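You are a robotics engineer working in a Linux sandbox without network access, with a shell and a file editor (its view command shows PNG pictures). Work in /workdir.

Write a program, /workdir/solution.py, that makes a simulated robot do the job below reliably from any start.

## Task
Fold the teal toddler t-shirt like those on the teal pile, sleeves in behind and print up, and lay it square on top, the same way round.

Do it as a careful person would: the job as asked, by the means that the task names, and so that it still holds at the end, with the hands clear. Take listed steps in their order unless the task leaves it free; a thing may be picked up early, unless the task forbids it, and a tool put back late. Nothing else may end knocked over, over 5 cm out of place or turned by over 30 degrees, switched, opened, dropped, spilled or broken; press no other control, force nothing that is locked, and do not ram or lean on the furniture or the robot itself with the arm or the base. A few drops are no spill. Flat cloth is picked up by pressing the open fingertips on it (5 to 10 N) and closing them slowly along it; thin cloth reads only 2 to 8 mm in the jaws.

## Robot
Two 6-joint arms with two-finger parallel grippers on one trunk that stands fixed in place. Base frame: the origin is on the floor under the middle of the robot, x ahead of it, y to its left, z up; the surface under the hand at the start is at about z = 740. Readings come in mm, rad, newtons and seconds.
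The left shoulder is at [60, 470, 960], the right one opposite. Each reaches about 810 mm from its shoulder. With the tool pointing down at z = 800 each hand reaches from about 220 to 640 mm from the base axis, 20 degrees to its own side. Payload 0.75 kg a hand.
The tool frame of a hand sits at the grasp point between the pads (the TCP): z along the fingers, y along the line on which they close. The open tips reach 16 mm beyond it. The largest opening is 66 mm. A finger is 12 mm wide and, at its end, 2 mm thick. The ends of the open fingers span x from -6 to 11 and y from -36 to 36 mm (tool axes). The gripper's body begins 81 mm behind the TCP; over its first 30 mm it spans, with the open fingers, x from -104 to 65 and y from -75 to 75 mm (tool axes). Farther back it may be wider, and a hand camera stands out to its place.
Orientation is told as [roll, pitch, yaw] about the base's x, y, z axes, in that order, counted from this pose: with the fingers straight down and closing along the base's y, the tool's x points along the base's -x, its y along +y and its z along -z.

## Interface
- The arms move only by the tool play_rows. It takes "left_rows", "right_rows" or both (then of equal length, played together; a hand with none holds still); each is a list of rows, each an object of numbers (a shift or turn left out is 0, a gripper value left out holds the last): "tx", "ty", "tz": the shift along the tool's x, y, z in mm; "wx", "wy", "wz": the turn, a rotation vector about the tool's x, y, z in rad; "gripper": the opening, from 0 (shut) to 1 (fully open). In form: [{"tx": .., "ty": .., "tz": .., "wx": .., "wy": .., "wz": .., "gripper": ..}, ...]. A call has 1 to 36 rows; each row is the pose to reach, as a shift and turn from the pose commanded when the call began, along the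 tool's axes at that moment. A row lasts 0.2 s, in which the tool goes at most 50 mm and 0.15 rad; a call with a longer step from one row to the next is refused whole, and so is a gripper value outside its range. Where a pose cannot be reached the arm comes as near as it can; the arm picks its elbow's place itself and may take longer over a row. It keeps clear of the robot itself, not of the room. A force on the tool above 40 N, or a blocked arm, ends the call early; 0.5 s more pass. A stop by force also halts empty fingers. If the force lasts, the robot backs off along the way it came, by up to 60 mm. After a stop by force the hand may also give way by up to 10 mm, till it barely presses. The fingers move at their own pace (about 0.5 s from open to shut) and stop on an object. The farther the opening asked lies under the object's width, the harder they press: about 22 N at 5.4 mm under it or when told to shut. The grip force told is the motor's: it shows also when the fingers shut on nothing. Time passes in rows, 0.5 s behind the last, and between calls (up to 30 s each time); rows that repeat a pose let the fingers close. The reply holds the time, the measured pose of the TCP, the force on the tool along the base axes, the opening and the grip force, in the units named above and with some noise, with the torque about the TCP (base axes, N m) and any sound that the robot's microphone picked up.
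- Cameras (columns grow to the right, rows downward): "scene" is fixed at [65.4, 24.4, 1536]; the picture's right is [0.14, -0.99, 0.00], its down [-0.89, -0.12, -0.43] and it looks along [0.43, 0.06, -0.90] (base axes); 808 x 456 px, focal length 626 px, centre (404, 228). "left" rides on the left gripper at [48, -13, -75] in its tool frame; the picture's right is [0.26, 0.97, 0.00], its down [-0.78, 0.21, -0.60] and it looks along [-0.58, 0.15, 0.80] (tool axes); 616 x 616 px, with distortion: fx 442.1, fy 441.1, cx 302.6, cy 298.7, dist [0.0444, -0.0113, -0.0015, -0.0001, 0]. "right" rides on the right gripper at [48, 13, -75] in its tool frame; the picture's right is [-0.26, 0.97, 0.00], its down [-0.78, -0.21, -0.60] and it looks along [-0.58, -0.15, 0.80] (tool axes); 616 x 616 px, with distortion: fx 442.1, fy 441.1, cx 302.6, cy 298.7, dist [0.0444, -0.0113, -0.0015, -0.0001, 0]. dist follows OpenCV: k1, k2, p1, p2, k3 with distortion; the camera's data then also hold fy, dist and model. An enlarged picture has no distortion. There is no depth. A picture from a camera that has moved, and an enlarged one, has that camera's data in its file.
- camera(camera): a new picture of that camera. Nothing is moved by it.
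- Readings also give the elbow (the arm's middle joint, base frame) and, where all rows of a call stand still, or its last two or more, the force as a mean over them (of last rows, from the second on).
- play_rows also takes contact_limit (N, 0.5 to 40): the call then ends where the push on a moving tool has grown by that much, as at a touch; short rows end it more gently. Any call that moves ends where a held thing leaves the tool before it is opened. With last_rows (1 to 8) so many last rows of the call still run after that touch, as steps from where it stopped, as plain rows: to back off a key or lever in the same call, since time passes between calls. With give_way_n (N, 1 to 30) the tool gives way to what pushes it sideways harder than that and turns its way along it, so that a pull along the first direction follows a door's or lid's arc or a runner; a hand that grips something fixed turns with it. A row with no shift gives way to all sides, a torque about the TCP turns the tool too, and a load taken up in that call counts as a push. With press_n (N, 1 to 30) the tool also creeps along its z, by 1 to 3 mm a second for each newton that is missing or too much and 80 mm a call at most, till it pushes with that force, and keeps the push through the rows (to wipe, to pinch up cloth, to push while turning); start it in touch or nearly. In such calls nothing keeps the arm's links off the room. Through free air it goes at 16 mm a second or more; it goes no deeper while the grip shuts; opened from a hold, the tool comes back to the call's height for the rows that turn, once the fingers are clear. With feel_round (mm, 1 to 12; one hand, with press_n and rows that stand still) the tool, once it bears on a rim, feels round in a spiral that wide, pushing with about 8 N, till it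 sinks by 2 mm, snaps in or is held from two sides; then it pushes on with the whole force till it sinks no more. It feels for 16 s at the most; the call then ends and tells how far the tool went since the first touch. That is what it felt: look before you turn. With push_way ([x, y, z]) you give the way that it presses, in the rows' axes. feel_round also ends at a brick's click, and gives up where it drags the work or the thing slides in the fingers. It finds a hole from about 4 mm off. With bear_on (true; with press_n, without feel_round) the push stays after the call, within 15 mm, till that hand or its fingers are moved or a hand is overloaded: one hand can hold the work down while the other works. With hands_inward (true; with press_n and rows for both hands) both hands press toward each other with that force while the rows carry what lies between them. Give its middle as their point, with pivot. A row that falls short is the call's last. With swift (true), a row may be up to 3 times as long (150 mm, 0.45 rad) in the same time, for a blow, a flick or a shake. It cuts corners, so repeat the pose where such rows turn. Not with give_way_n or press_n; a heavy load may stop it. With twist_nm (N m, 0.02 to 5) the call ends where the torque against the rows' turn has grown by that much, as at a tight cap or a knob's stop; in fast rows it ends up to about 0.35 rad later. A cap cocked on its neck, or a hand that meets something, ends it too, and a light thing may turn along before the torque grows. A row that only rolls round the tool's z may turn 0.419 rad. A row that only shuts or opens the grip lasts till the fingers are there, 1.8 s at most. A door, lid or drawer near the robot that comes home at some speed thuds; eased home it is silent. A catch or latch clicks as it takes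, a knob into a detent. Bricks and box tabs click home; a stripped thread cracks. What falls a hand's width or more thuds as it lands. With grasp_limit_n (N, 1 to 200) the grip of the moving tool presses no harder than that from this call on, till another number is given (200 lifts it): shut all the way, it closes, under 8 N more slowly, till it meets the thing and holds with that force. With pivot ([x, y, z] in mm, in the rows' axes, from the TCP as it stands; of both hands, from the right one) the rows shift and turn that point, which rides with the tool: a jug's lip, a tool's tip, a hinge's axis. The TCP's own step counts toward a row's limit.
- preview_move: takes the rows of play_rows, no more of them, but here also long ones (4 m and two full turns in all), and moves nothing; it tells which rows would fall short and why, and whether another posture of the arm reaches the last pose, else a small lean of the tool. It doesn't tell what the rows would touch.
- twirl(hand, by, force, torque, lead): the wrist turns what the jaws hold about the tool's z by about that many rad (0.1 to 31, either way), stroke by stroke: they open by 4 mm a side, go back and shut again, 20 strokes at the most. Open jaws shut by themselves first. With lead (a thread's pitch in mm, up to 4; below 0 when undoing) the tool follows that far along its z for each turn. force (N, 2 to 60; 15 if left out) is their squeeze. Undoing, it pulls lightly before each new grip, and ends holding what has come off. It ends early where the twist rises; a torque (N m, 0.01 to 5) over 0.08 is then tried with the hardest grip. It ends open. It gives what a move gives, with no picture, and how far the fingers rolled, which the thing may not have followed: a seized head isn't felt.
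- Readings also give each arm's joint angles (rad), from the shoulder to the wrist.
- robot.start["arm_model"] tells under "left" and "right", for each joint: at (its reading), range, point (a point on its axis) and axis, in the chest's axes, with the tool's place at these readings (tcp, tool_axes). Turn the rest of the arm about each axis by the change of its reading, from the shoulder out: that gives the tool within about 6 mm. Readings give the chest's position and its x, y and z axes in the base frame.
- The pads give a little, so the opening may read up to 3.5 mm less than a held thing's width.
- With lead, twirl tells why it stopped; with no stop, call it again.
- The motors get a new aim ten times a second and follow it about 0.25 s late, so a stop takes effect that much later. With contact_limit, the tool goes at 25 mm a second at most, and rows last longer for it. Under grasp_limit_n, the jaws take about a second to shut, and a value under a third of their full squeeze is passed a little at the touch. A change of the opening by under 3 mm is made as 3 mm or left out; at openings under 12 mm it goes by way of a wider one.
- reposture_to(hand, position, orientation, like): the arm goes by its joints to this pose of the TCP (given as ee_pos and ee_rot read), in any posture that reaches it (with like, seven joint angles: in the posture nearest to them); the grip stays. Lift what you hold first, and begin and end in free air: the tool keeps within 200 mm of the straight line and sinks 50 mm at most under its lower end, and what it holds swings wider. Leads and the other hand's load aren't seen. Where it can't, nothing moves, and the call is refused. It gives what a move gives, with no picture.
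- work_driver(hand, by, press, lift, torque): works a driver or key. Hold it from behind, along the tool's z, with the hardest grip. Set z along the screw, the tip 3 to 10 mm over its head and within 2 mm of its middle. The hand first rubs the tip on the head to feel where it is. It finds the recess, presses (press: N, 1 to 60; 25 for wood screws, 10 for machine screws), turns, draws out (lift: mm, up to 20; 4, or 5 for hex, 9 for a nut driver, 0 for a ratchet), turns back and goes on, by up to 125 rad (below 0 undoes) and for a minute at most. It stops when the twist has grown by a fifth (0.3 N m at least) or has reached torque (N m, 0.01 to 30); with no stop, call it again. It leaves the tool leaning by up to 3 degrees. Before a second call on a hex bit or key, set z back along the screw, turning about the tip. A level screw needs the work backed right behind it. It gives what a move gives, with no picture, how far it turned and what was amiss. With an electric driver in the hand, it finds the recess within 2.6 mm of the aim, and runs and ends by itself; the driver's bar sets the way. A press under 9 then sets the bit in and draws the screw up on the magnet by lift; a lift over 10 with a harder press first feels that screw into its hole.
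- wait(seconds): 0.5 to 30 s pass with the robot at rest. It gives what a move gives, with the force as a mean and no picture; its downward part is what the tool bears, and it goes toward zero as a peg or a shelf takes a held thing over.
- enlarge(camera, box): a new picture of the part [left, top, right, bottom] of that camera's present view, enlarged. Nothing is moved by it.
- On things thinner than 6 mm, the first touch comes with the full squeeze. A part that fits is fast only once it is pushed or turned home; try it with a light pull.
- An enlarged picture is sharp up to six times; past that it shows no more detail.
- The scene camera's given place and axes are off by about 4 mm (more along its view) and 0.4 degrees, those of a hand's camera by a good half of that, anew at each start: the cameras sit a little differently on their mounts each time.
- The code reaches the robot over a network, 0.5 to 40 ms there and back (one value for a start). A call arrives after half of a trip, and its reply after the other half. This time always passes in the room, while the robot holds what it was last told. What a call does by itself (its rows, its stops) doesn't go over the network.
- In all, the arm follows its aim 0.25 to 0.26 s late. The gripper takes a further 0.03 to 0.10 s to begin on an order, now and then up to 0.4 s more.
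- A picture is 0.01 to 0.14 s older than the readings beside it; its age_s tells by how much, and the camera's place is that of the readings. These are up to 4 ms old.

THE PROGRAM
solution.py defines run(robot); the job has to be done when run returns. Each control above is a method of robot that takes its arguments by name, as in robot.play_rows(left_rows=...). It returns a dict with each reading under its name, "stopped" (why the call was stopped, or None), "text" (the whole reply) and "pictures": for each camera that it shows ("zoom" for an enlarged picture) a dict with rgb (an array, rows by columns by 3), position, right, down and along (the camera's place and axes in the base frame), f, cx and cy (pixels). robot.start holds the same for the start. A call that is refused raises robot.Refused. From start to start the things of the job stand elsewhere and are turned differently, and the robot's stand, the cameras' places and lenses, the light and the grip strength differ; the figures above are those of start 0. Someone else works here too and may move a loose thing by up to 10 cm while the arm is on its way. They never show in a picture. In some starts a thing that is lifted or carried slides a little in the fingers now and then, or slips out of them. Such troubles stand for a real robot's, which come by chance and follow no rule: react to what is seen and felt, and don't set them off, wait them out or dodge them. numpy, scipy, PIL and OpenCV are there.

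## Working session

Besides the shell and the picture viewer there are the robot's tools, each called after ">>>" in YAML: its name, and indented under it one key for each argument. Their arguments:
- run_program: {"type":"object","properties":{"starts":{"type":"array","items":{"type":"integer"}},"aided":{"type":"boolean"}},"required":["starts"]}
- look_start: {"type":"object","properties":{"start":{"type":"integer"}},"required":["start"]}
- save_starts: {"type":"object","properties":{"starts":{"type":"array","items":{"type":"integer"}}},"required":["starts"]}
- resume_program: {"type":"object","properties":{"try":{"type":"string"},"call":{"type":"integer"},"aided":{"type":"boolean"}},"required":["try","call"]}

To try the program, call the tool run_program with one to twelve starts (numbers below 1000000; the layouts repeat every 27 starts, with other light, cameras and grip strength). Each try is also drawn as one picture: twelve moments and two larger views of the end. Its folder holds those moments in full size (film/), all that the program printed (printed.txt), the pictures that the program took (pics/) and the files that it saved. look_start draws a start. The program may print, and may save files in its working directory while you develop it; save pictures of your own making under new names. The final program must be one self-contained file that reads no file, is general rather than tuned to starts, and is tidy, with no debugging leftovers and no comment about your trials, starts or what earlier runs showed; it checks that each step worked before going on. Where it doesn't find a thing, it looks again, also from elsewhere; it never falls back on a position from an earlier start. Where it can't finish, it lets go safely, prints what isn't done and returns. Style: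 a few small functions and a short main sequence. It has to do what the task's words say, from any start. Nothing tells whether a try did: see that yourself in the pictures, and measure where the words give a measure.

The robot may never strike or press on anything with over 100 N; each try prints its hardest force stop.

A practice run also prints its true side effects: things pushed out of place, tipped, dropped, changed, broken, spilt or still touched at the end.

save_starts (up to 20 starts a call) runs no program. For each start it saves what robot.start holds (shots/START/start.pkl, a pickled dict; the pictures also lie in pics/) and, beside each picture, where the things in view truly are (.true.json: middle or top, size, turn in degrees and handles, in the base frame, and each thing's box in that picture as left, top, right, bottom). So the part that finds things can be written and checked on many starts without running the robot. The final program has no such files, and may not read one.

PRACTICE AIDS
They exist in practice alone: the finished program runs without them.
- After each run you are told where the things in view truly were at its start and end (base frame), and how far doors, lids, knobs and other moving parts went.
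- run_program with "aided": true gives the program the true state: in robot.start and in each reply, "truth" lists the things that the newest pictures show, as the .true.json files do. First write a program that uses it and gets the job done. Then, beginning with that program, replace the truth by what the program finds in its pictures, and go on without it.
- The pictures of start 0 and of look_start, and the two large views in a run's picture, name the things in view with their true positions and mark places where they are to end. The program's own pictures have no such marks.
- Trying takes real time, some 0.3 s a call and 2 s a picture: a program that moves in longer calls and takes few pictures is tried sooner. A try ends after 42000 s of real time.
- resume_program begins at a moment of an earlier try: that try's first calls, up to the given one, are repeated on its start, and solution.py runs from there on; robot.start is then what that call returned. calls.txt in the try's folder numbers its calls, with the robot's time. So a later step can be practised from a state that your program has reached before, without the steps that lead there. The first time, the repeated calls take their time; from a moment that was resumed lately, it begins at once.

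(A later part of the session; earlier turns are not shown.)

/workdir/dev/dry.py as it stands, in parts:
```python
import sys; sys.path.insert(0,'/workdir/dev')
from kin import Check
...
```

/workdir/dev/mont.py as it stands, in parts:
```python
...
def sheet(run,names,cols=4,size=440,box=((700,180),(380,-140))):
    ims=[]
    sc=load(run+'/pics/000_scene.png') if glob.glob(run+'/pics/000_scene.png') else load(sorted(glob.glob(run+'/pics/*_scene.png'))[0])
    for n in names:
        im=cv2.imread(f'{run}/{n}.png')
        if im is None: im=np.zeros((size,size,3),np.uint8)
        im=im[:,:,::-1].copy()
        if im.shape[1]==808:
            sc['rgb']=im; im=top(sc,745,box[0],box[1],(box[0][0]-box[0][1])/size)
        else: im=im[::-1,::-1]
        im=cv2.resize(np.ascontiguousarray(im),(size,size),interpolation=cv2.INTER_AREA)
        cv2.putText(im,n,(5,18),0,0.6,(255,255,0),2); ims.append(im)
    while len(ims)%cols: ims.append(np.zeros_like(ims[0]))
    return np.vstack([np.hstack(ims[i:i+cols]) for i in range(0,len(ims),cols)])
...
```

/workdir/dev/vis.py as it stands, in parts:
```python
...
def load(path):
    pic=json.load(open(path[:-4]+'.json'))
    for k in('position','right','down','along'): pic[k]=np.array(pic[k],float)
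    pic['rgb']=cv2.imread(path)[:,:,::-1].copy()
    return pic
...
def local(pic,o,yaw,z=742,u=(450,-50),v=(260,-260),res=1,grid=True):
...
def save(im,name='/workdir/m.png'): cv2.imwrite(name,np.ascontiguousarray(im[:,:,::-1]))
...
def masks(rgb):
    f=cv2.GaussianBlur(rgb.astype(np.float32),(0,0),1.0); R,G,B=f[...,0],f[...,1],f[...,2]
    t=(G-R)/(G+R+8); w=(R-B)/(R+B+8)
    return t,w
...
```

View /workdir/m.png

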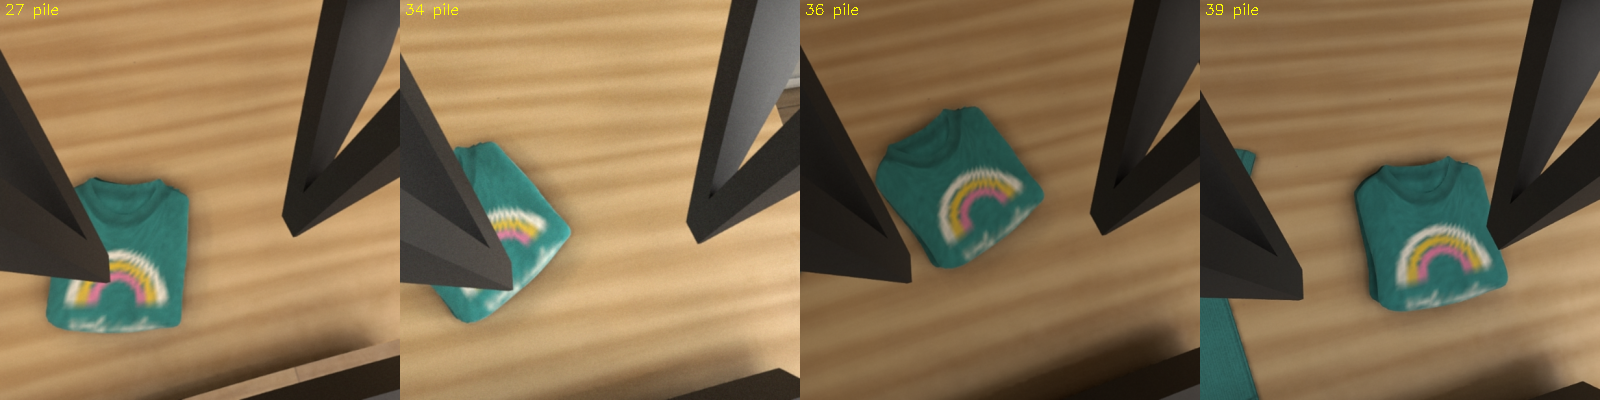

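```bash
cd /workdir; cat > dev/p1.py <<'E'
import sys; sys.path.insert(0,'/workdir/dev')
from vis import *
import glob
acc=[];n=0
for d in sorted(glob.glob('shots/*'),key=lambda s:int(s.split('/')[-1])):
    pic=load(d+'/pics/000_scene.png'); T=[t for t in json.load(open(d+'/pics/000_scene.true.json'))['things'] if 'folded' in t['name'] and t['centre'][2]>760]
    if not T: continue
    t=T[0]; b=t['box']
    if b[0]<3 or b[1]<3 or b[2]>805 or b[3]>453: continue
    im=local(pic,t['centre'][:2],np.radians(t['yaw']+90),778,(130,-130),(130,-130),0.5,grid=False)
    if (im.max(-1)<55).mean()>0.01: continue
    acc.append(im)
print(len(acc))
# align on the print
def pm(im): f=im.astype(np.float32); return cv2.GaussianBlur(f[...,0]/f[...,0].mean(),(0,0),2)
ref=pm(acc[0])[240:440,120:400]; sh=[]
for im in acc:
    r=cv2.matchTemplate(pm(im),ref,cv2.TM_CCOEFF_NORMED); p=np.array(cv2.minMaxLoc(r)[3])-[120,240]; sh.append(p)
sh=np.array(sh); print(sh.mean(0)/2,sh.std(0)/2); sh=sh-sh.mean(0)
al=[cv2.warpAffine(im,np.float32([[1,0,-s[0]],[0,1,-s[1]]]),(520,520),borderMode=cv2.BORDER_REPLICATE) for im,s in zip(acc,sh)]
m=np.mean(al,0).astype(np.uint8)
t,w=masks(m); c=max(cv2.findContours((t>0.1).astype(np.uint8),0,1)[0],key=cv2.contourArea); c=cv2.approxPolyDP(c,4,True)[:,0]
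print([(130-y/2,130-x/2) for x,y in c.tolist()])
big=cv2.resize(m,None,fx=1.5,fy=1.5)
for a in range(-100,101,20):
    q=int((130-a)*3); big[q,::3]=(255,0,0); big[::3,q]=(255,0,0); cv2.putText(big,str(a),(2,q),0,.4,(255,255,0)); cv2.putText(big,str(a),(q,12),0,.4,(255,255,0))
side=np.vstack([np.hstack([cv2.resize(a,(260,260)) for a in acc[i:i+3]]) for i in(0,3,6)])
save(np.hstack([big,side]))
for a in acc[:12]:
    print([a[int((130-u)*2),260].tolist() for u in(30,2,-10,-22)],a[20,20].tolist())
E
python3 dev/p1.py
```

```text
Traceback (most recent call last):
  File "/workdir/dev/p1.py", line 8, in <module>
    t=T[0]; b=t['box']
              ~^^^^^^^
KeyError: 'box'
```

View /workdir/m.png

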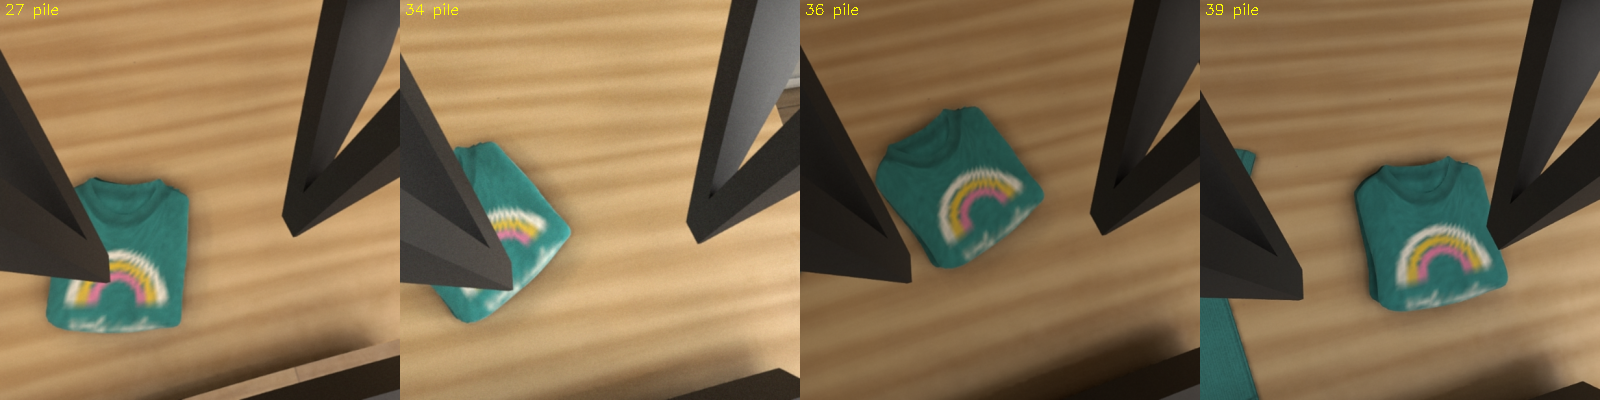

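```bash
cd /workdir; ls; ls dev; ls runs | tail -30; cat dev/lib.py
```

```text
dev
m.png
pics
runs
shots
solution.py
start0
cal1.pkl
cal1.py
cal2.py
cover.py
dry.py
e1.py
e10.py
e11.py
e2.py
e3.py
e4.py
e5.py
e6.py
e7.py
e8.py
e9.py
grid.py
kin.py
lib.py
lib2.py
mont.py
p1.py
tpl.py
vis.py
011_start67
011_start94
012_start121
012_start13
012_start148
012_start175
012_start202
012_start229
012_start256
012_start40
012_start67
012_start94
013_start13
013_start40
013_start67
013_start94
016_start13
017_start40
018_start13
018_start27
018_start28
018_start31
018_start34
018_start36
018_start37
018_start38
018_start39
018_start40
018_start67
018_start94
import numpy as np, cv2, time
from scipy.spatial.transform import Rotation as Rot
R0=np.diag([-1.,1,-1]); TABLE=740.; UP=np.array([0,0,1.]); TIP=16.
SH={'left':np.array([60,470,960.]),'right':np.array([60,-470,960.])}
SIDE={'left':1,'right':-1}
def log(*a):
    with open('log.txt','a') as f: print(*a,file=f)
def rot_of(rpy): return Rot.from_euler('xyz',rpy).as_matrix()@R0
def turn(axis,deg): return Rot.from_rotvec(np.asarray(axis,float)*np.radians(deg)).as_matrix()
def dirv(deg): return np.array([np.cos(np.radians(deg)),np.sin(np.radians(deg)),0])
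def pose(yaw=0,tilt=0,roll=0):
    """yaw about z; tilt>0: fingers point toward the yaw direction; roll>0: fingers point to its left (deg)"""
    return (Rot.from_euler('z',yaw,degrees=True)*Rot.from_euler('y',-tilt,degrees=True)*Rot.from_euler('x',roll,degrees=True)).as_matrix()@R0
def lean(R,toward,deg):
    """lean the hand's body toward a level direction"""
    t=np.array([toward[0],toward[1],0.]); return turn(np.cross(UP,t/np.linalg.norm(t)),deg)@R
def overreach(h,tip,R):
    w=tip-216*R[:,2]-SH[h]
    return np.hypot(w[0],w[1])-(302+np.sqrt(max(300**2-min(w[2]-46,0)**2-max(w[2]-46,0)**2,0)))
def lean_to_reach(h,p,R,margin=10):
    for a in np.arange(0,50,.5):
        Q=lean(R,SH[h]-p,a)
        if overreach(h,p,Q)<=-margin: break
    return Q
class Bot:
    """poses are those of the fingertips' middle"""
    def __init__(s,robot,verbose=True):
        s.r=robot; s.last=robot.start; s.v=verbose
        s.p={};s.R={};s.g={}
        for h in('left','right'):
            s.sync(h); s.g[h]=s.last[h+'_finger_gap']
            if s.g[h]<15: s.g[h]=0
        for t in s.last.get('truth',[]):
            if 'toddler' in t['name']: s.shirt=t
    def rot(s,h): return rot_of(s.last[h+'_ee_rot'])
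    def pos(s,h): return np.array(s.last[h+'_ee_pos'])+TIP*s.rot(h)[:,2]
    def sync(s,h): s.p[h]=s.pos(h); s.R[h]=s.rot(h)
    def show(s,tag,hs=('left','right')):
        l=s.last
        for h in hs:
            log(f"{tag} t={l['clock']:.1f} {h} cmd={np.round(s.p[h])} err={np.round(s.pos(h)-s.p[h],1)} rerr={np.round(np.degrees(Rot.from_matrix(s.rot(h)@s.R[h].T).as_rotvec()),1)} F={l[h+'_contact_force']} gap={l[h+'_finger_gap']} gf={l[h+'_gripper_force']}",l['stopped'] or '', ' | '.join(x for x in l['text'].split('\n') if 'short' in x)[:200])
    def rows(s,h,path):
        out=[]; p0=s.p[h]-TIP*s.R[h][:,2]
        for p,R,g in path:
            t=s.R[h].T@(p-TIP*R[:,2]-p0); w=Rot.from_matrix(s.R[h].T@R).as_rotvec()
            out.append(dict(tx=float(t[0]),ty=float(t[1]),tz=float(t[2]),wx=float(w[0]),wy=float(w[1]),wz=float(w[2]),gripper=float(np.clip(g/66,0,1))))
        return out
    def play(s,paths,tag='',**kw):
        n=max(len(p) for p in paths.values())
        paths={h:list(p)+[p[-1]]*(n-len(p)) for h,p in paths.items()}
        k=int(np.ceil(n/36)); m=int(np.ceil(n/k))
        for i in range(0,n,m):
            s.last=s.r.play_rows(**{h+'_rows':s.rows(h,p[i:i+m]) for h,p in paths.items()},**kw)
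            for h,p in paths.items(): s.p[h],s.R[h],s.g[h]=p[min(n,i+m)-1]
            if s.last['stopped'] or 'out of reach' in s.last['text']:
                s.show('SHORT '+tag,list(paths))
                raise RuntimeError(tag)
        if s.v: s.show(tag,list(paths))
        return s.last
    def go(s,goals,step=45,tag='',wstep=0.14,**kw):
        """goals: hand -> list of (p,R,g[,step]) waypoints (None keeps); hands are kept in step waypoint by waypoint"""
        goals={h:(w if isinstance(w,list) else [w]) for h,w in goals.items()}
        cur={h:(s.p[h],s.R[h],s.g[h]) for h in goals}; paths={h:[] for h in goals}
        for k in range(max(len(w) for w in goals.values())):
            nxt={};n=1
            for h,w in goals.items():
                q=w[min(k,len(w)-1)]; st=q[3] if len(q)>3 else step
                p,R,g=(c if v is None else (np.array(v,float) if i<2 else v) for i,(v,c) in enumerate(zip(q,cur[h])))
                nxt[h]=p,lean_to_reach(h,p,R,5),g
                n=max(n,np.ceil(np.linalg.norm(nxt[h][0]-cur[h][0])/st),np.ceil(Rot.from_matrix(cur[h][1].T@nxt[h][1]).magnitude()/wstep))
            n=int(n)
            for h in goals:
                a,b=cur[h],nxt[h]; w=Rot.from_matrix(a[1].T@b[1]).as_rotvec()
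                for i in range(1,n+1):
                    u=i/n; paths[h].append((a[0]+u*(b[0]-a[0]),a[1]@Rot.from_rotvec(u*w).as_matrix(),a[2]+u*(b[2]-a[2])))
            cur=nxt
        return s.play(paths,tag,**kw)
    def snap(s,cam='scene',name=None):
        r=s.r.camera(camera=cam); pic=r['pictures'][cam]
        if name:
            import pickle
            cv2.imwrite(name+'.png',pic['rgb'][:,:,::-1])
            pickle.dump({**{k:v for k,v in {**s.last,**r}.items() if k!='pictures'},'cam':cam,'pic':{k:v for k,v in pic.items() if k!='rgb'}},open(name+'.pkl','wb'))
        for t in r.get('truth',[]):
            if 'toddler' in t['name']:
                s.shirt=t
                if cam=='scene': log('truth',name,t['own_corners'],t['neck'],t['top_z'])
        return pic
class Frame:
    def __init__(s,o,yaw): s.o=np.array(o[:2],float); s.yaw=yaw
    def at(s,u,v,z=0): return np.array([*s.o,TABLE+z])+u*dirv(s.yaw)+v*dirv(s.yaw+90)
    def of(s,p): d=np.array([p[0]-s.o[0],p[1]-s.o[1],0]); return np.array([d@dirv(s.yaw),d@dirv(s.yaw+90)])
def frame_through(p,u,v,yaw):
    return Frame(np.array(p[:2])-(u*dirv(yaw)+v*dirv(yaw+90))[:2],yaw)
def true_frame(t):
    c=np.array(t['own_corners']);h=(c[0]+c[1])/2;d=np.array(t['neck'])-h
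    return Frame(h,np.degrees(np.arctan2(d[1],d[0])))
def pinch(b,specs,margin=8,sink=12,name=None,via=None):
    """specs: hand -> (edge point, outward normal, depth, R)"""
    mid={h:e+n*(margin-d)/2 for h,(e,n,d,R) in specs.items()}
    b.go({h:(via[h] if via and h in via else [])+[(mid[h]+55*UP,R,d+margin),(mid[h]+14*UP,R,d+margin,25)] for h,(e,n,d,R) in specs.items()},tag='above')
    for h in specs: mid[h]=mid[h]+(mid[h]-b.pos(h))*[1,1,0]
    b.go({h:(mid[h]-sink*UP,None,None) for h in specs},tag='press',step=10)
    if name:
        for h in specs: b.snap(h,name+h[0]+'0')
    b.play({h:[(mid[h]-sink*UP-n*k*(d+margin)/2,R,g*(d+margin)) for k,g in((.25,.75),(.5,.5),(.75,.25),(1,0),(1,0))] for h,(e,n,d,R) in specs.items()},tag='pinch')
    if name:
        for h in specs: b.snap(h,name+h[0]+'1')
PARK={'left':([330,430,930],pose(0),40),'right':([330,-560,950],pose(0),40)}
```

```bash
cd /workdir; cat dev/lib2.py; cat dev/e11.py
```

```text
def project(pic,P):
    d=np.asarray(P,float)-pic['position']
    z=np.maximum(d@pic['along'],1e-3); x=d@pic['right']/z; y=d@pic['down']/z
    if 'dist' in pic:
        k1,k2,p1,p2,k3=pic['dist']; r=np.minimum(x*x+y*y,2.5); s=1+k1*r+k2*r*r+k3*r**3
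        x,y=x*s+2*p1*x*y+p2*(r+2*x*x),y*s+p1*(r+2*y*y)+2*p2*x*y
    return np.stack([pic['cx']+pic['f']*x,pic['cy']+pic.get('fy',pic['f'])*y],-1)
def top(pic,z=742,x=(720,140),y=(450,-680),res=1):
    X,Y=np.meshgrid(np.arange(x[0],x[1],-res),np.arange(y[0],y[1],-res),indexing='ij')
    uv=project(pic,np.stack([X,Y,np.full(X.shape,z)],-1)).astype(np.float32)-0.5
    return cv2.remap(pic['rgb'],uv[...,0],uv[...,1],cv2.INTER_CUBIC)

def teal(rgb):
    f=cv2.GaussianBlur(rgb.astype(np.float32),(0,0),1.0); R,G=f[...,0],f[...,1]
    return (G-R)/(G+R+8)>0.10
def blob(pic,near,z=748):
    pic={**pic,**{k:np.array(pic[k],float) for k in('position','right','down','along')}}
    m=teal(top(pic,z)).astype(np.uint8); m=cv2.morphologyEx(m,cv2.MORPH_OPEN,np.ones((5,5)))
    cs=[c for c in cv2.findContours(m,cv2.RETR_EXTERNAL,cv2.CHAIN_APPROX_NONE)[0] if cv2.contourArea(c)>5000]
    Ps=[np.c_[720-c[:,0,1],450-c[:,0,0]].astype(float) for c in cs]
    return min(Ps,key=lambda P:np.linalg.norm(P.mean(0)-np.array(near[:2])))
def box(P,yaw0):
    """frame at the box's middle, half length, half width"""
    F=Frame(P.mean(0),yaw0)
    for _ in range(3):
        Q=np.array([F.of(p) for p in P]); u,v=Q.T; lo,hi=np.percentile(Q,[3,97],axis=0); c=(lo+hi)/2; h=(hi-lo)/2
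        sides=[(abs(u-c[0])<.7*h[0])&(s*(v-c[1])>0) for s in(1,-1)]
        ends=[(abs(v-c[1])<.7*h[1])&(s*(u-c[0])>0) for s in(1,-1)]
        k=np.mean([np.polyfit(u[m],v[m],1)[0] for m in sides]); l,r=[np.median(v[m]) for m in sides]; f,n=[np.median(u[m]) for m in ends]
        F=Frame(F.at((f+n)/2,(l+r)/2),F.yaw+np.degrees(k))
    log('box',np.round(F.o),round(F.yaw,1),'L',round(f-n),'W',round(l-r))
    return F,(f-n)/2,(l-r)/2
def zoom(b,name,c,half=170,z=750):
    pic=b.scene; P=np.array([[c[0]+i*half,c[1]+j*half,z] for i in(-1,1) for j in(-1,1)]); uv=project(pic,P)
    lo=np.maximum(uv.min(0),0); hi=np.minimum(uv.max(0),[808,456])
    r=b.r.enlarge(camera='scene',box=[int(lo[0]),int(lo[1]),int(hi[0]),int(hi[1])]); pic=r['pictures']['zoom']
    import pickle
    cv2.imwrite(name+'.png',pic['rgb'][:,:,::-1])
    pickle.dump({**{k:v for k,v in {**b.last,**r}.items() if k!='pictures'},'cam':'scene','pic':{k:v for k,v in pic.items() if k!='rgb'}},open(name+'.pkl','wb'))
    return pic
def pile_truth(b,cam='scene'):
    t=sorted([t for t in b.r.camera(camera=cam).get('truth',[]) if 'folded' in t['name']],key=lambda t:-t['centre'][2])
    log('pile',[(a['centre'],a['yaw']+90) for a in t])
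    return Frame(t[0]['centre'],t[0]['yaw']+90) if t else None
import os
def both(f): return {h:f(h,s) for h,s in SIDE.items()}
def inward(F,h,s,tilt=16): return pose(np.clip((F.yaw+90)%180-90+s*90,-105,105),-tilt)
def fold_sleeve(b,F,h,along=45,d=26,du=4,top=42,ext=89,step=25):
    s=SIDE[h]
    e=np.array([217,188])+along*np.array([0.846,0.533]); n=np.array([-0.533,0.846]); m=e-n*d
    pinch(b,{h:(F.at(e[0],s*e[1]),n[0]*dirv(F.yaw)+s*n[1]*dirv(F.yaw+90),d,pose(F.yaw+s*32,0,-s*2))})
    v0=m[1]; v1=2*ext-v0+12
    way=[]
    for k,z in((0,.18),(.12,.62),(.3,.9),(.5,1),(.7,.9),(.88,.55),(1,.18)):
        P=F.at(m[0]+du*k,s*(v0+(v1-v0)*k),max(12,z*top))
        way.append((P,lean_to_reach(h,P,pose(F.yaw+s*(32-64*k))),0,step))
    b.go({h:way},tag='fold',wstep=0.15)
    P=way[-1][0]-s*35*dirv(F.yaw+90-s*32)+3*UP; R=lean_to_reach(h,P,pose(F.yaw-s*32))
    b.go({h:[(None,None,22),(P,R,None,15),(P+60*UP,R,None),([380,s*330,930],pose(0),40)]},tag='rel')
def half(b,F,v0=78,rise=210,sweep=25,gap=22,over=0):
    d=26; n=-dirv(F.yaw)
    Rs=both(lambda h,s:lean(inward(F,h,s),n,2))
    pinch(b,both(lambda h,s:(F.at(0,s*v0),n,d,Rs[h])))
    b.go(both(lambda h,s:[(F.at(u,s*(v0+2),z),None,0,st) for u,z,st in((d,12,25),(d+10,70,25),(d+10,rise,20))]),tag='raise')
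    b.snap('scene','raised')
    if not b.dry: log('neck',F.of(b.shirt['neck']))
    neck=493-rise; u1=neck-d-2+over; u0=d+10
    way=both(lambda h,s:[])
    for k,z in((.1,175),(.3,150),(.6,112),(.85,62),(1,22)):
        for h,s in SIDE.items():
            P=F.at(u0+(u1-u0)*k,s*(v0+2),z); way[h].append((P,lean_to_reach(h,P,Rs[h]),0,20))
    b.go(way,tag='over')
    w={}
    for h,s in SIDE.items():
        P=F.at(u1+sweep,s*(v0+8),20); R=lean_to_reach(h,P,Rs[h])
        w[h]=[(None,None,gap),(P,R,None,15),(P+60*UP,R,None),(P+130*UP+[-100,s*250,0],Rs[h],None)]
    b.go(w,tag='rel')
    return Frame(F.at(neck-85,0),F.yaw)
def slide(b,A,B,spots,g=50,sink=10,step=15,tilt=19):
    """spots: hand -> (u, v, yaw) in the frame"""
    def hand(h,k,z):
        u,v,a=spots[h]; F=Frame(A.o+k*(B.o-A.o),A.yaw+k*(B.yaw-A.yaw)); P=F.at(u,v,z)
        return P,lean_to_reach(h,P,pose(F.yaw+a,-tilt),margin=4),g
    n=int(max(np.linalg.norm(hand(h,1,0)[0]-hand(h,0,0)[0]) for h in SIDE)/step+abs(B.yaw-A.yaw)/15)+1
    b.go(both(lambda h,s:[hand(h,0,90),hand(h,0,25)+(30,),hand(h,0,-sink)+(12,)]),tag='press')
    b.go(both(lambda h,s:[hand(h,k,-sink)+(25,) for k in np.linspace(0,1,n+1)[1:]]+[hand(h,1,20)+(15,),hand(h,1,90)]),tag='slide')
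def turn90(b,A,B,r=64,**kw):
    a=135-A.yaw+((A.yaw+45)%90-45)
    slide(b,A,B,{'left':(*(r*dirv(a))[:2],a-28),'right':(*(-r*dirv(a))[:2],a-180+28)},**kw)
def away(b): b.go(both(lambda h,s:([340,s*400,950],pose(s*70,-10),40)),tag='away')
def drag_pile(b,A,to):
    h='right'; R=pose(-60)
    b.go({h:[(A.at(0,0,130),R,30),(A.at(0,0,55),R,30,30),(A.at(0,0,31),R,30,10)]},tag='down')
    b.go({h:[(np.array([*to,TABLE+31]),R,30,20),(np.array([*to,TABLE+130]),R,30,30)]},tag='drag')
def flip(b,G,L,W,P,d,inset,ln,sweep=25,gap=24):
    n=dirv(G.yaw); v0=W-inset; top=40
    Rs=both(lambda h,s:lean(inward(G,h,s),n,2))
    pinch(b,both(lambda h,s:(G.at(L,-s*v0),n,d,Rs[h])),margin=12)
    l=2*L-d
    b.go(both(lambda h,s:[(G.at(L-d-k*l,-s*(v0+2),z),None,0,20) for k,z in((0,15),(.1,.45*l),(.3,.8*l),(.45,l+top+35))]),tag='lift')
    zoom(b,'hang',G.o)
    Rs=both(lambda h,s:inward(P,h,s)); m=dirv(P.yaw); u1=93-d; u0=u1-l*.9
    b.go(both(lambda h,s:[(P.at(u0,s*(v0+2),l+top+35),Rs[h],0,15)]*3),tag='carry')
    zoom(b,'there',P.o)
    def wp(h,s,u,z,k,g,st,dv=2):
        p=P.at(u,s*(v0+dv),z); return p,lean_to_reach(h,p,lean(Rs[h],m,ln*k),margin=2),g,st
    b.go(both(lambda h,s:[wp(h,s,u0+(u1-u0)*k,top+z*l+12,k,0,15) for k,z in((0,.92),(.2,.84),(.5,.62),(.8,.32),(.93,.12),(1,0))]),tag='lay')
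    zoom(b,'laid',P.o)
    b.go(both(lambda h,s:[(None,None,gap),wp(h,s,u1+sweep,top+12,1,gap,12,8),wp(h,s,u1+sweep+5,top+80,.5,gap,30,15)]),tag='rel')
def measure(b,name,G,half=170):
    if b.dry: return G,90,86
    return box(blob(zoom(b,name,G.o,half),G.o),G.yaw)
def job(b,k,F,pile=None):
    h='right'
    b.go({'left':([380,330,930],pose(0),40),'right':([350,-400,1040],pose(0,-25),66)})
    if not b.dry:
        b.snap(h,'pile'); pile=pile_truth(b,h)
    home=pile
    if pile.o[1]>-390: drag_pile(b,pile,[pile.o[0],-400]); pile=Frame([pile.o[0],-400],pile.yaw)
    C=Frame([252,0],0)
    if np.linalg.norm(F.o-C.o)>20 or abs(F.yaw)>4:
        slide(b,F,C,both(lambda h,s:(175,s*105,s*90)))
        b.go(both(lambda h,s:([380,s*330,930],pose(0),40)))
        b.snap('scene','centred'); F=C if b.dry else true_frame(b.shirt); log('centred',F.o,F.yaw)
    for h in('left','right'):
        fold_sleeve(b,F,h); b.snap('scene',h+'end')
        if h=='left' and not b.dry:
            c=np.array(b.shirt['own_corners']); d=c[3]-c[0]
            F=frame_through(c[0],0,-150,np.degrees(np.arctan2(d[1],d[0]))+np.degrees(np.arctan2(80,305)))
    W=87
    if not b.dry:
        F=frame_through(b.shirt['neck'],385,0,F.yaw); Q=np.array([F.of(p) for p in blob(b.snap('scene'),F.at(100,0),745)])
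        m=(Q[:,0]>15)&(Q[:,0]<60); vl,vr=np.median(Q[m&(Q[:,1]>0),1]),np.median(Q[m&(Q[:,1]<0),1]); W=(vl-vr)/2
        F=Frame(F.at(0,(vl+vr)/2),F.yaw); log('strip',vl,vr)
    G=half(b,F,v0=W-(10,14)[k%2],sweep=(25,25,15,15)[k%4],over=(0,0,10,10)[k%4])
    G,L,W=measure(b,'half',G)
    M=Frame([385,0],G.yaw-90); turn90(b,G,M)
    away(b); M,L,W=measure(b,'turn1',M)
    E=Frame([390,175],-180); turn90(b,M,E)
    away(b); E,L,W=measure(b,'turn2',E)
    drag_pile(b,pile,[350,-60]); away(b)
    P=Frame([350,-60],pile.yaw) if b.dry else pile_truth(b); b.snap('scene','ready')
    flip(b,E,L-5,W,P,d=(30,38,30)[k%3],inset=(14,18)[k//3%2],ln=(20,0)[k//2%2])
    away(b); zoom(b,'placed',P.o)
    if k%2:
        h='left'; R=pose(np.clip(P.yaw+90,0,110),-25)
        b.go({h:[(P.at(0,135,150),R,66),(P.at(0,135,10),R,66,30)]},tag='down')
        b.go({h:[(P.at(0,0,10),R,66,12),(P.at(0,35,10),R,66),(P.at(0,50,150),R,66)]},tag='push')
    else: drag_pile(b,P,P.at(0,-90)[:2])
    away(b); zoom(b,'back',P.at(0,-90))
    if not b.dry: pile_truth(b)
def run(robot):
    try:
        b=Bot(robot); b.dry=False; k=STARTS.index(int(os.getcwd().split('start')[-1]))
        b.scene=b.snap('scene'); b.scene={**b.scene,**{k:np.array(b.scene[k],float) for k in('position','right','down','along')}}
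        job(b,k,true_frame(b.shirt))
    except Exception:
        import traceback; log(traceback.format_exc())
STARTS=[13,40,67,94,28,31,27,34,36,37,38,39]
```

```bash
cd /workdir; cat dev/vis.py; cat dev/p1.py; cat dev/grid.py; cat dev/dry.py; cat dev/kin.py
```

```text
import numpy as np, cv2, json
def load(path):
    pic=json.load(open(path[:-4]+'.json'))
    for k in('position','right','down','along'): pic[k]=np.array(pic[k],float)
    pic['rgb']=cv2.imread(path)[:,:,::-1].copy()
    return pic
def project(pic,P):
    d=np.asarray(P,float)-pic['position']
    z=np.maximum(d@pic['along'],1e-3); x=d@pic['right']/z; y=d@pic['down']/z
    if 'dist' in pic:
        k1,k2,p1,p2,k3=pic['dist']; r=np.minimum(x*x+y*y,2.5); s=1+k1*r+k2*r*r+k3*r**3
        x,y=x*s+2*p1*x*y+p2*(r+2*x*x),y*s+p1*(r+2*y*y)+2*p2*x*y
    return np.stack([pic['cx']+pic['f']*x,pic['cy']+pic.get('fy',pic['f'])*y],-1)
def top(pic,z=742,x=(720,140),y=(450,-680),res=1):
    X,Y=np.meshgrid(np.arange(x[0],x[1],-res),np.arange(y[0],y[1],-res),indexing='ij')
    uv=project(pic,np.stack([X,Y,np.full(X.shape,z)],-1)).astype(np.float32)-0.5
    return cv2.remap(pic['rgb'],uv[...,0],uv[...,1],cv2.INTER_CUBIC)
def local(pic,o,yaw,z=742,u=(450,-50),v=(260,-260),res=1,grid=True):
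    U,V=np.meshgrid(np.arange(u[0],u[1],-res),np.arange(v[0],v[1],-res),indexing='ij')
    c,s=np.cos(yaw),np.sin(yaw)
    uv=project(pic,np.stack([o[0]+c*U-s*V,o[1]+s*U+c*V,np.full(U.shape,z)],-1)).astype(np.float32)-0.5
    im=cv2.remap(pic['rgb'],uv[...,0],uv[...,1],cv2.INTER_CUBIC)
    if grid:
        for a in range(-500,500,50):
            r=int((u[0]-a)/res); q=int((v[0]-a)/res)
            cv2.line(im,(0,r),(8,r),(255,255,0),1); cv2.putText(im,str(a),(10,r+4),0,0.35,(255,255,0))
            cv2.line(im,(q,0),(q,8),(255,255,0),1); cv2.putText(im,str(a),(q-10,20),0,0.35,(255,255,0))
        for a in(-90,0,90):
            q=int((v[0]-a)/res); im[::4,q]=(255,0,255)
    return im
def save(im,name='/workdir/m.png'): cv2.imwrite(name,np.ascontiguousarray(im[:,:,::-1]))
import pickle
from scipy.optimize import least_squares
from scipy.spatial.transform import Rotation as Rot
def shot(run,name):
    r=pickle.load(open(f'/workdir/runs/{run}/{name}.pkl','rb')); pic=r['pic']; pic['rgb']=cv2.imread(f'/workdir/runs/{run}/{name}.png')[:,:,::-1].copy()
    return r,pic
def axes(pic):
    A=np.stack([pic['right'],pic['down'],pic['along']],1); u,_,v=np.linalg.svd(A); return u@v
def rays(pic,uv):
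    K=np.array([[pic['f'],0,pic['cx']],[0,pic.get('fy',pic['f']),pic['cy']],[0,0,1]])
    n=cv2.undistortPoints(np.asarray(uv,float).reshape(-1,1,2),K,np.asarray(pic.get('dist',np.zeros(5)),float)).reshape(-1,2)
    return np.c_[n,np.ones(len(n))]
def masks(rgb):
    f=cv2.GaussianBlur(rgb.astype(np.float32),(0,0),1.0); R,G,B=f[...,0],f[...,1],f[...,2]
    t=(G-R)/(G+R+8); w=(R-B)/(R+B+8)
    return t,w
def edge_points(pic,n=400):
    t,w=masks(pic['rgb']); teal=(t>0.10).astype(np.uint8); wood=((w>0.13)&(t<0)).astype(np.uint8)
    teal=cv2.morphologyEx(teal,cv2.MORPH_OPEN,np.ones((3,3)))
    wood=cv2.dilate(cv2.erode(wood,np.ones((5,5))),np.ones((13,13)))
    e=(teal>0)&(cv2.erode(teal,np.ones((3,3)),borderValue=1)==0)&(wood>0)
    v,u=np.nonzero(e); k=np.linspace(0,len(u)-1,min(n,len(u))).astype(int)
    return np.c_[u[k],v[k]]+0.5
HALF=np.array([(0,150.1),(232.7,150.3),(217.2,188.2),(297.1,238.5),(307.7,228.9),(336,179.8),(354.7,142.1),(388.2,61.6),(398.9,49.9),(389,32.4),(384.6,11.6)])
OUT=np.vstack([HALF,HALF[::-1]*[1,-1]])
def poly_dist(P,poly):
    a=poly; d=np.roll(poly,-1,0)-a
    t=np.clip(((P[:,None]-a)*d).sum(-1)/(d*d).sum(-1),0,1); r=P[:,None]-a-t[...,None]*d
    D=np.hypot(r[...,0],r[...,1]); k=D.argmin(1); i=np.arange(len(P))
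    return D[i,k]*np.sign(d[k,0]*r[i,k,1]-d[k,1]*r[i,k,0])
def tframe(t):
    c=np.array(t['own_corners']);h=(c[0]+c[1])[:2]/2;d=np.array(t['neck'])[:2]-h
    return h,np.arctan2(d[1],d[0])
def to_frame(P,o,yaw):
    c,s=np.cos(yaw),np.sin(yaw); return (P[:,:2]-o)@np.array([[c,-s],[s,c]])
def fk(m,q):
    R=np.eye(3); t=np.zeros(3)
    for p,a,d in zip(m['point'],m['axis'],np.array(q)-m['at']):
        Q=Rot.from_rotvec(np.array(a)*d).as_matrix(); t=t+R@(p-Q@p); R=R@Q
    return R@m['tcp']+t+[0,0,960], R@np.array(m['tool_axes']).T
def ik(m,p,R):
    f=lambda q:(lambda P,Q:np.r_[P-p,200*Rot.from_matrix(Q@R.T).as_rotvec(),q[2]])(*fk(m,q))
    return least_squares(f,m['at']).x
import sys; sys.path.insert(0,'/workdir/dev')
from vis import *
import glob
acc=[];n=0
for d in sorted(glob.glob('shots/*'),key=lambda s:int(s.split('/')[-1])):
    pic=load(d+'/pics/000_scene.png'); T=[t for t in json.load(open(d+'/pics/000_scene.true.json'))['things'] if 'folded' in t['name'] and t['centre'][2]>760]
    if not T: continue
    t=T[0]; b=t['box']
    if b[0]<3 or b[1]<3 or b[2]>805 or b[3]>453: continue
    im=local(pic,t['centre'][:2],np.radians(t['yaw']+90),778,(130,-130),(130,-130),0.5,grid=False)
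    if (im.max(-1)<55).mean()>0.01: continue
    acc.append(im)
print(len(acc))
# align on the print
def pm(im): f=im.astype(np.float32); return cv2.GaussianBlur(f[...,0]/f[...,0].mean(),(0,0),2)
ref=pm(acc[0])[240:440,120:400]; sh=[]
for im in acc:
    r=cv2.matchTemplate(pm(im),ref,cv2.TM_CCOEFF_NORMED); p=np.array(cv2.minMaxLoc(r)[3])-[120,240]; sh.append(p)
sh=np.array(sh); print(sh.mean(0)/2,sh.std(0)/2); sh=sh-sh.mean(0)
al=[cv2.warpAffine(im,np.float32([[1,0,-s[0]],[0,1,-s[1]]]),(520,520),borderMode=cv2.BORDER_REPLICATE) for im,s in zip(acc,sh)]
m=np.mean(al,0).astype(np.uint8)
t,w=masks(m); c=max(cv2.findContours((t>0.1).astype(np.uint8),0,1)[0],key=cv2.contourArea); c=cv2.approxPolyDP(c,4,True)[:,0]
print([(130-y/2,130-x/2) for x,y in c.tolist()])
big=cv2.resize(m,None,fx=1.5,fy=1.5)
for a in range(-100,101,20):
    q=int((130-a)*3); big[q,::3]=(255,0,0); big[::3,q]=(255,0,0); cv2.putText(big,str(a),(2,q),0,.4,(255,255,0)); cv2.putText(big,str(a),(q,12),0,.4,(255,255,0))
side=np.vstack([np.hstack([cv2.resize(a,(260,260)) for a in acc[i:i+3]]) for i in(0,3,6)])
save(np.hstack([big,side]))
for a in acc[:12]:
    print([a[int((130-u)*2),260].tolist() for u in(30,2,-10,-22)],a[20,20].tolist())
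import sys; sys.path.insert(0,'/workdir/dev')
from vis import *
import os,glob
def tile(run,n,size,cx,cy,half,z=748):
    z=785 if n in('placed','back','laid','there') else z
    if not os.path.exists(f'/workdir/runs/{run}/{n}.pkl'): im=np.zeros((size,size,3),np.uint8)
    else:
        r,p=shot(run,n)
        if r['cam']=='scene':
            t=[t for t in r.get('truth',[]) if 'toddler' in t['name']]
            if cx is None: x,y=t[0]['centre'][:2] if t else (400,0)
            else: x,y=cx,cy
            im=top(p,z,(x+half,x-half),(y+half,y-half),2*half/size)
        else: im=p['rgb'][::-1,::-1]
    im=cv2.resize(np.ascontiguousarray(im),(size,size),interpolation=cv2.INTER_AREA)
    cv2.putText(im,run.split('start')[-1]+' '+n,(4,14),0,0.5,(255,255,0),1)
    return im
if __name__=='__main__':
    a=sys.argv
    if a[2]=='all': runs=sorted([os.path.basename(d) for d in glob.glob(f'/workdir/runs/{a[1]}_start*')],key=lambda s:int(s.split('start')[-1]))
    else: runs=[f'{i}_start{s}' for i in a[1].split(',') for s in a[2].split(',') if os.path.exists(f'/workdir/runs/{i}_start{s}')]
    names=a[3].split(','); cols=int(a[4]); size=int(a[5]); half=int(a[6]) if len(a)>6 else 230
    cx,cy=(float(a[7]),float(a[8])) if len(a)>8 else (None,None)
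    ims=[tile(r,n,size,cx,cy,half) for r in runs for n in names]
    while len(ims)%cols: ims.append(np.zeros_like(ims[0]))
    save(np.vstack([np.hstack(ims[i:i+cols]) for i in range(0,len(ims),cols)]))
import sys; sys.path.insert(0,'/workdir/dev')
from kin import Check
exec(open('/workdir/solution.py').read())
def log(*a): pass
def zoom(*a,**k): pass
class Dry(Bot):
    dry=True
    def __init__(s):
        s.p={'left':np.array([387,221,1012.]),'right':np.array([340,-96,962.])}; s.R={h:pose(0) for h in SIDE}; s.g={h:66 for h in SIDE}; s.c=Check(); s.t=0; s.n=0
    def pos(s,h): return s.p[h]
    def snap(s,*a): pass
    def play(s,paths,tag='',**kw):
        n=max(len(p) for p in paths.values()); s.t+=n*.2+.5; s.n+=1
        for i in range(n):
            for h,p in paths.items(): s.p[h],s.R[h],s.g[h]=p[min(i,len(p)-1)]
            s.c.row({h:(s.p[h],s.R[h]) for h in SIDE},f'{s.n}{tag}')
LAY=[(236,116,-8,377,-301,-14),(228,58,2,320,-409,-4),(260,71,18,421,-275,32),(248,148,-22,463,-377,20),(252,-24,20,440,-383,16),(214,-91,11,394,-474,-3),(230,-40,-4,339,-520,29)]
for k,l in enumerate(LAY):
    b=Dry(); job(b,k,Frame(l[:2],l[2]),Frame(l[3:5],l[5])); print(l,round(b.t),{k:v for k,v in b.c.worst.items() if v[0]<6})
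import numpy as np
SH={'left':np.array([60,470,960.]),'right':np.array([60,-470,960.])}
def joints(h,tip,R):
    """az, q2, q3, q4, q5, q6 (deg) on the start's branch"""
    w=tip-216*R[:,2]-SH[h]; az=np.arctan2(w[1],w[0]); r=np.hypot(w[0],w[1]); d=np.hypot(r,w[2])
    c=(306**2+d*d-300**2)/(2*306*d)
    if c>1: return None
    up=np.arctan2(r,w[2])-np.arccos(c); e=np.array([np.cos(az),np.sin(az),0]); z=np.array([0,0,1.])
    E=306*(np.sin(up)*e+np.cos(up)*z); f=(w-E)/300; a=np.cross(z,e); dn=np.cross(a,f)
    t=R[:,2]; q5=np.arccos(t@f); q4=np.arctan2(t@a,t@dn)
    a2=np.cross(f,t); a2/=np.linalg.norm(a2)
    q6=np.arctan2(np.cross(a2,R[:,1])@t,a2@R[:,1])
    return np.degrees([az,up-0.196,np.arccos(np.clip(E@f/306,-1,1)),q4,q5,q6])
BODY=np.array([[x,y,z] for x in(-104,-50,0,65) for y in(-75,0,75) for z in(-97,-127)]+[[85,y,-95] for y in(-30,30)]+[[x,y,-160] for x in(-104,40) for y in(-40,40)]+[[0,y,0] for y in(-36,36)],float)
class Check:
    def __init__(s): s.worst={}; s.prev={}
    def note(s,k,v,tag):
        if k not in s.worst or v<s.worst[k][0]: s.worst[k]=(round(float(v),1),tag)
    def row(s,P,tag):
        for h,(p,R) in P.items():
            q=joints(h,p,R)
            if q is None: s.note(h+' reach',-99,tag); continue
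            s.note(h+' q2',70-q[1],tag); s.note(h+' q5',126-q[4],tag); s.note(h+' q5min',q[4],tag)
            if h in s.prev: q[5]+=360*np.round((s.prev[h][5]-q[5])/360)
            s.note(h+' roll',175-abs(q[5]),tag); s.prev[h]=q
            B=p+BODY@R.T; s.note(h+' plate',np.max([B[:,0]-180,B[:,2]-850],0).min(),tag); s.note(h+' table',B[:-2,2].min()-740,tag)
        A,B=[p+BODY@R.T for p,R in P.values()]; n=P['left'][0]-P['right'][0]; n[2]=0; n/=np.linalg.norm(n)
        s.note('hands',(A@n).min()-(B@n).max(),tag)
if __name__=='__main__':
    import pickle; from scipy.spatial.transform import Rotation as Rot
    for s in(0,1):
      st=pickle.load(open(f'/workdir/shots/{s}/start.pkl','rb'))
      for h in SH:
        R=Rot.from_euler('xyz',st[h+'_ee_rot']).as_matrix()@np.diag([-1,1,-1]); print(joints(h,np.array(st[h+'_ee_pos'])+16*R[:,2],R).round(1),np.degrees(st[h+'_joint angles']).round(1))
```

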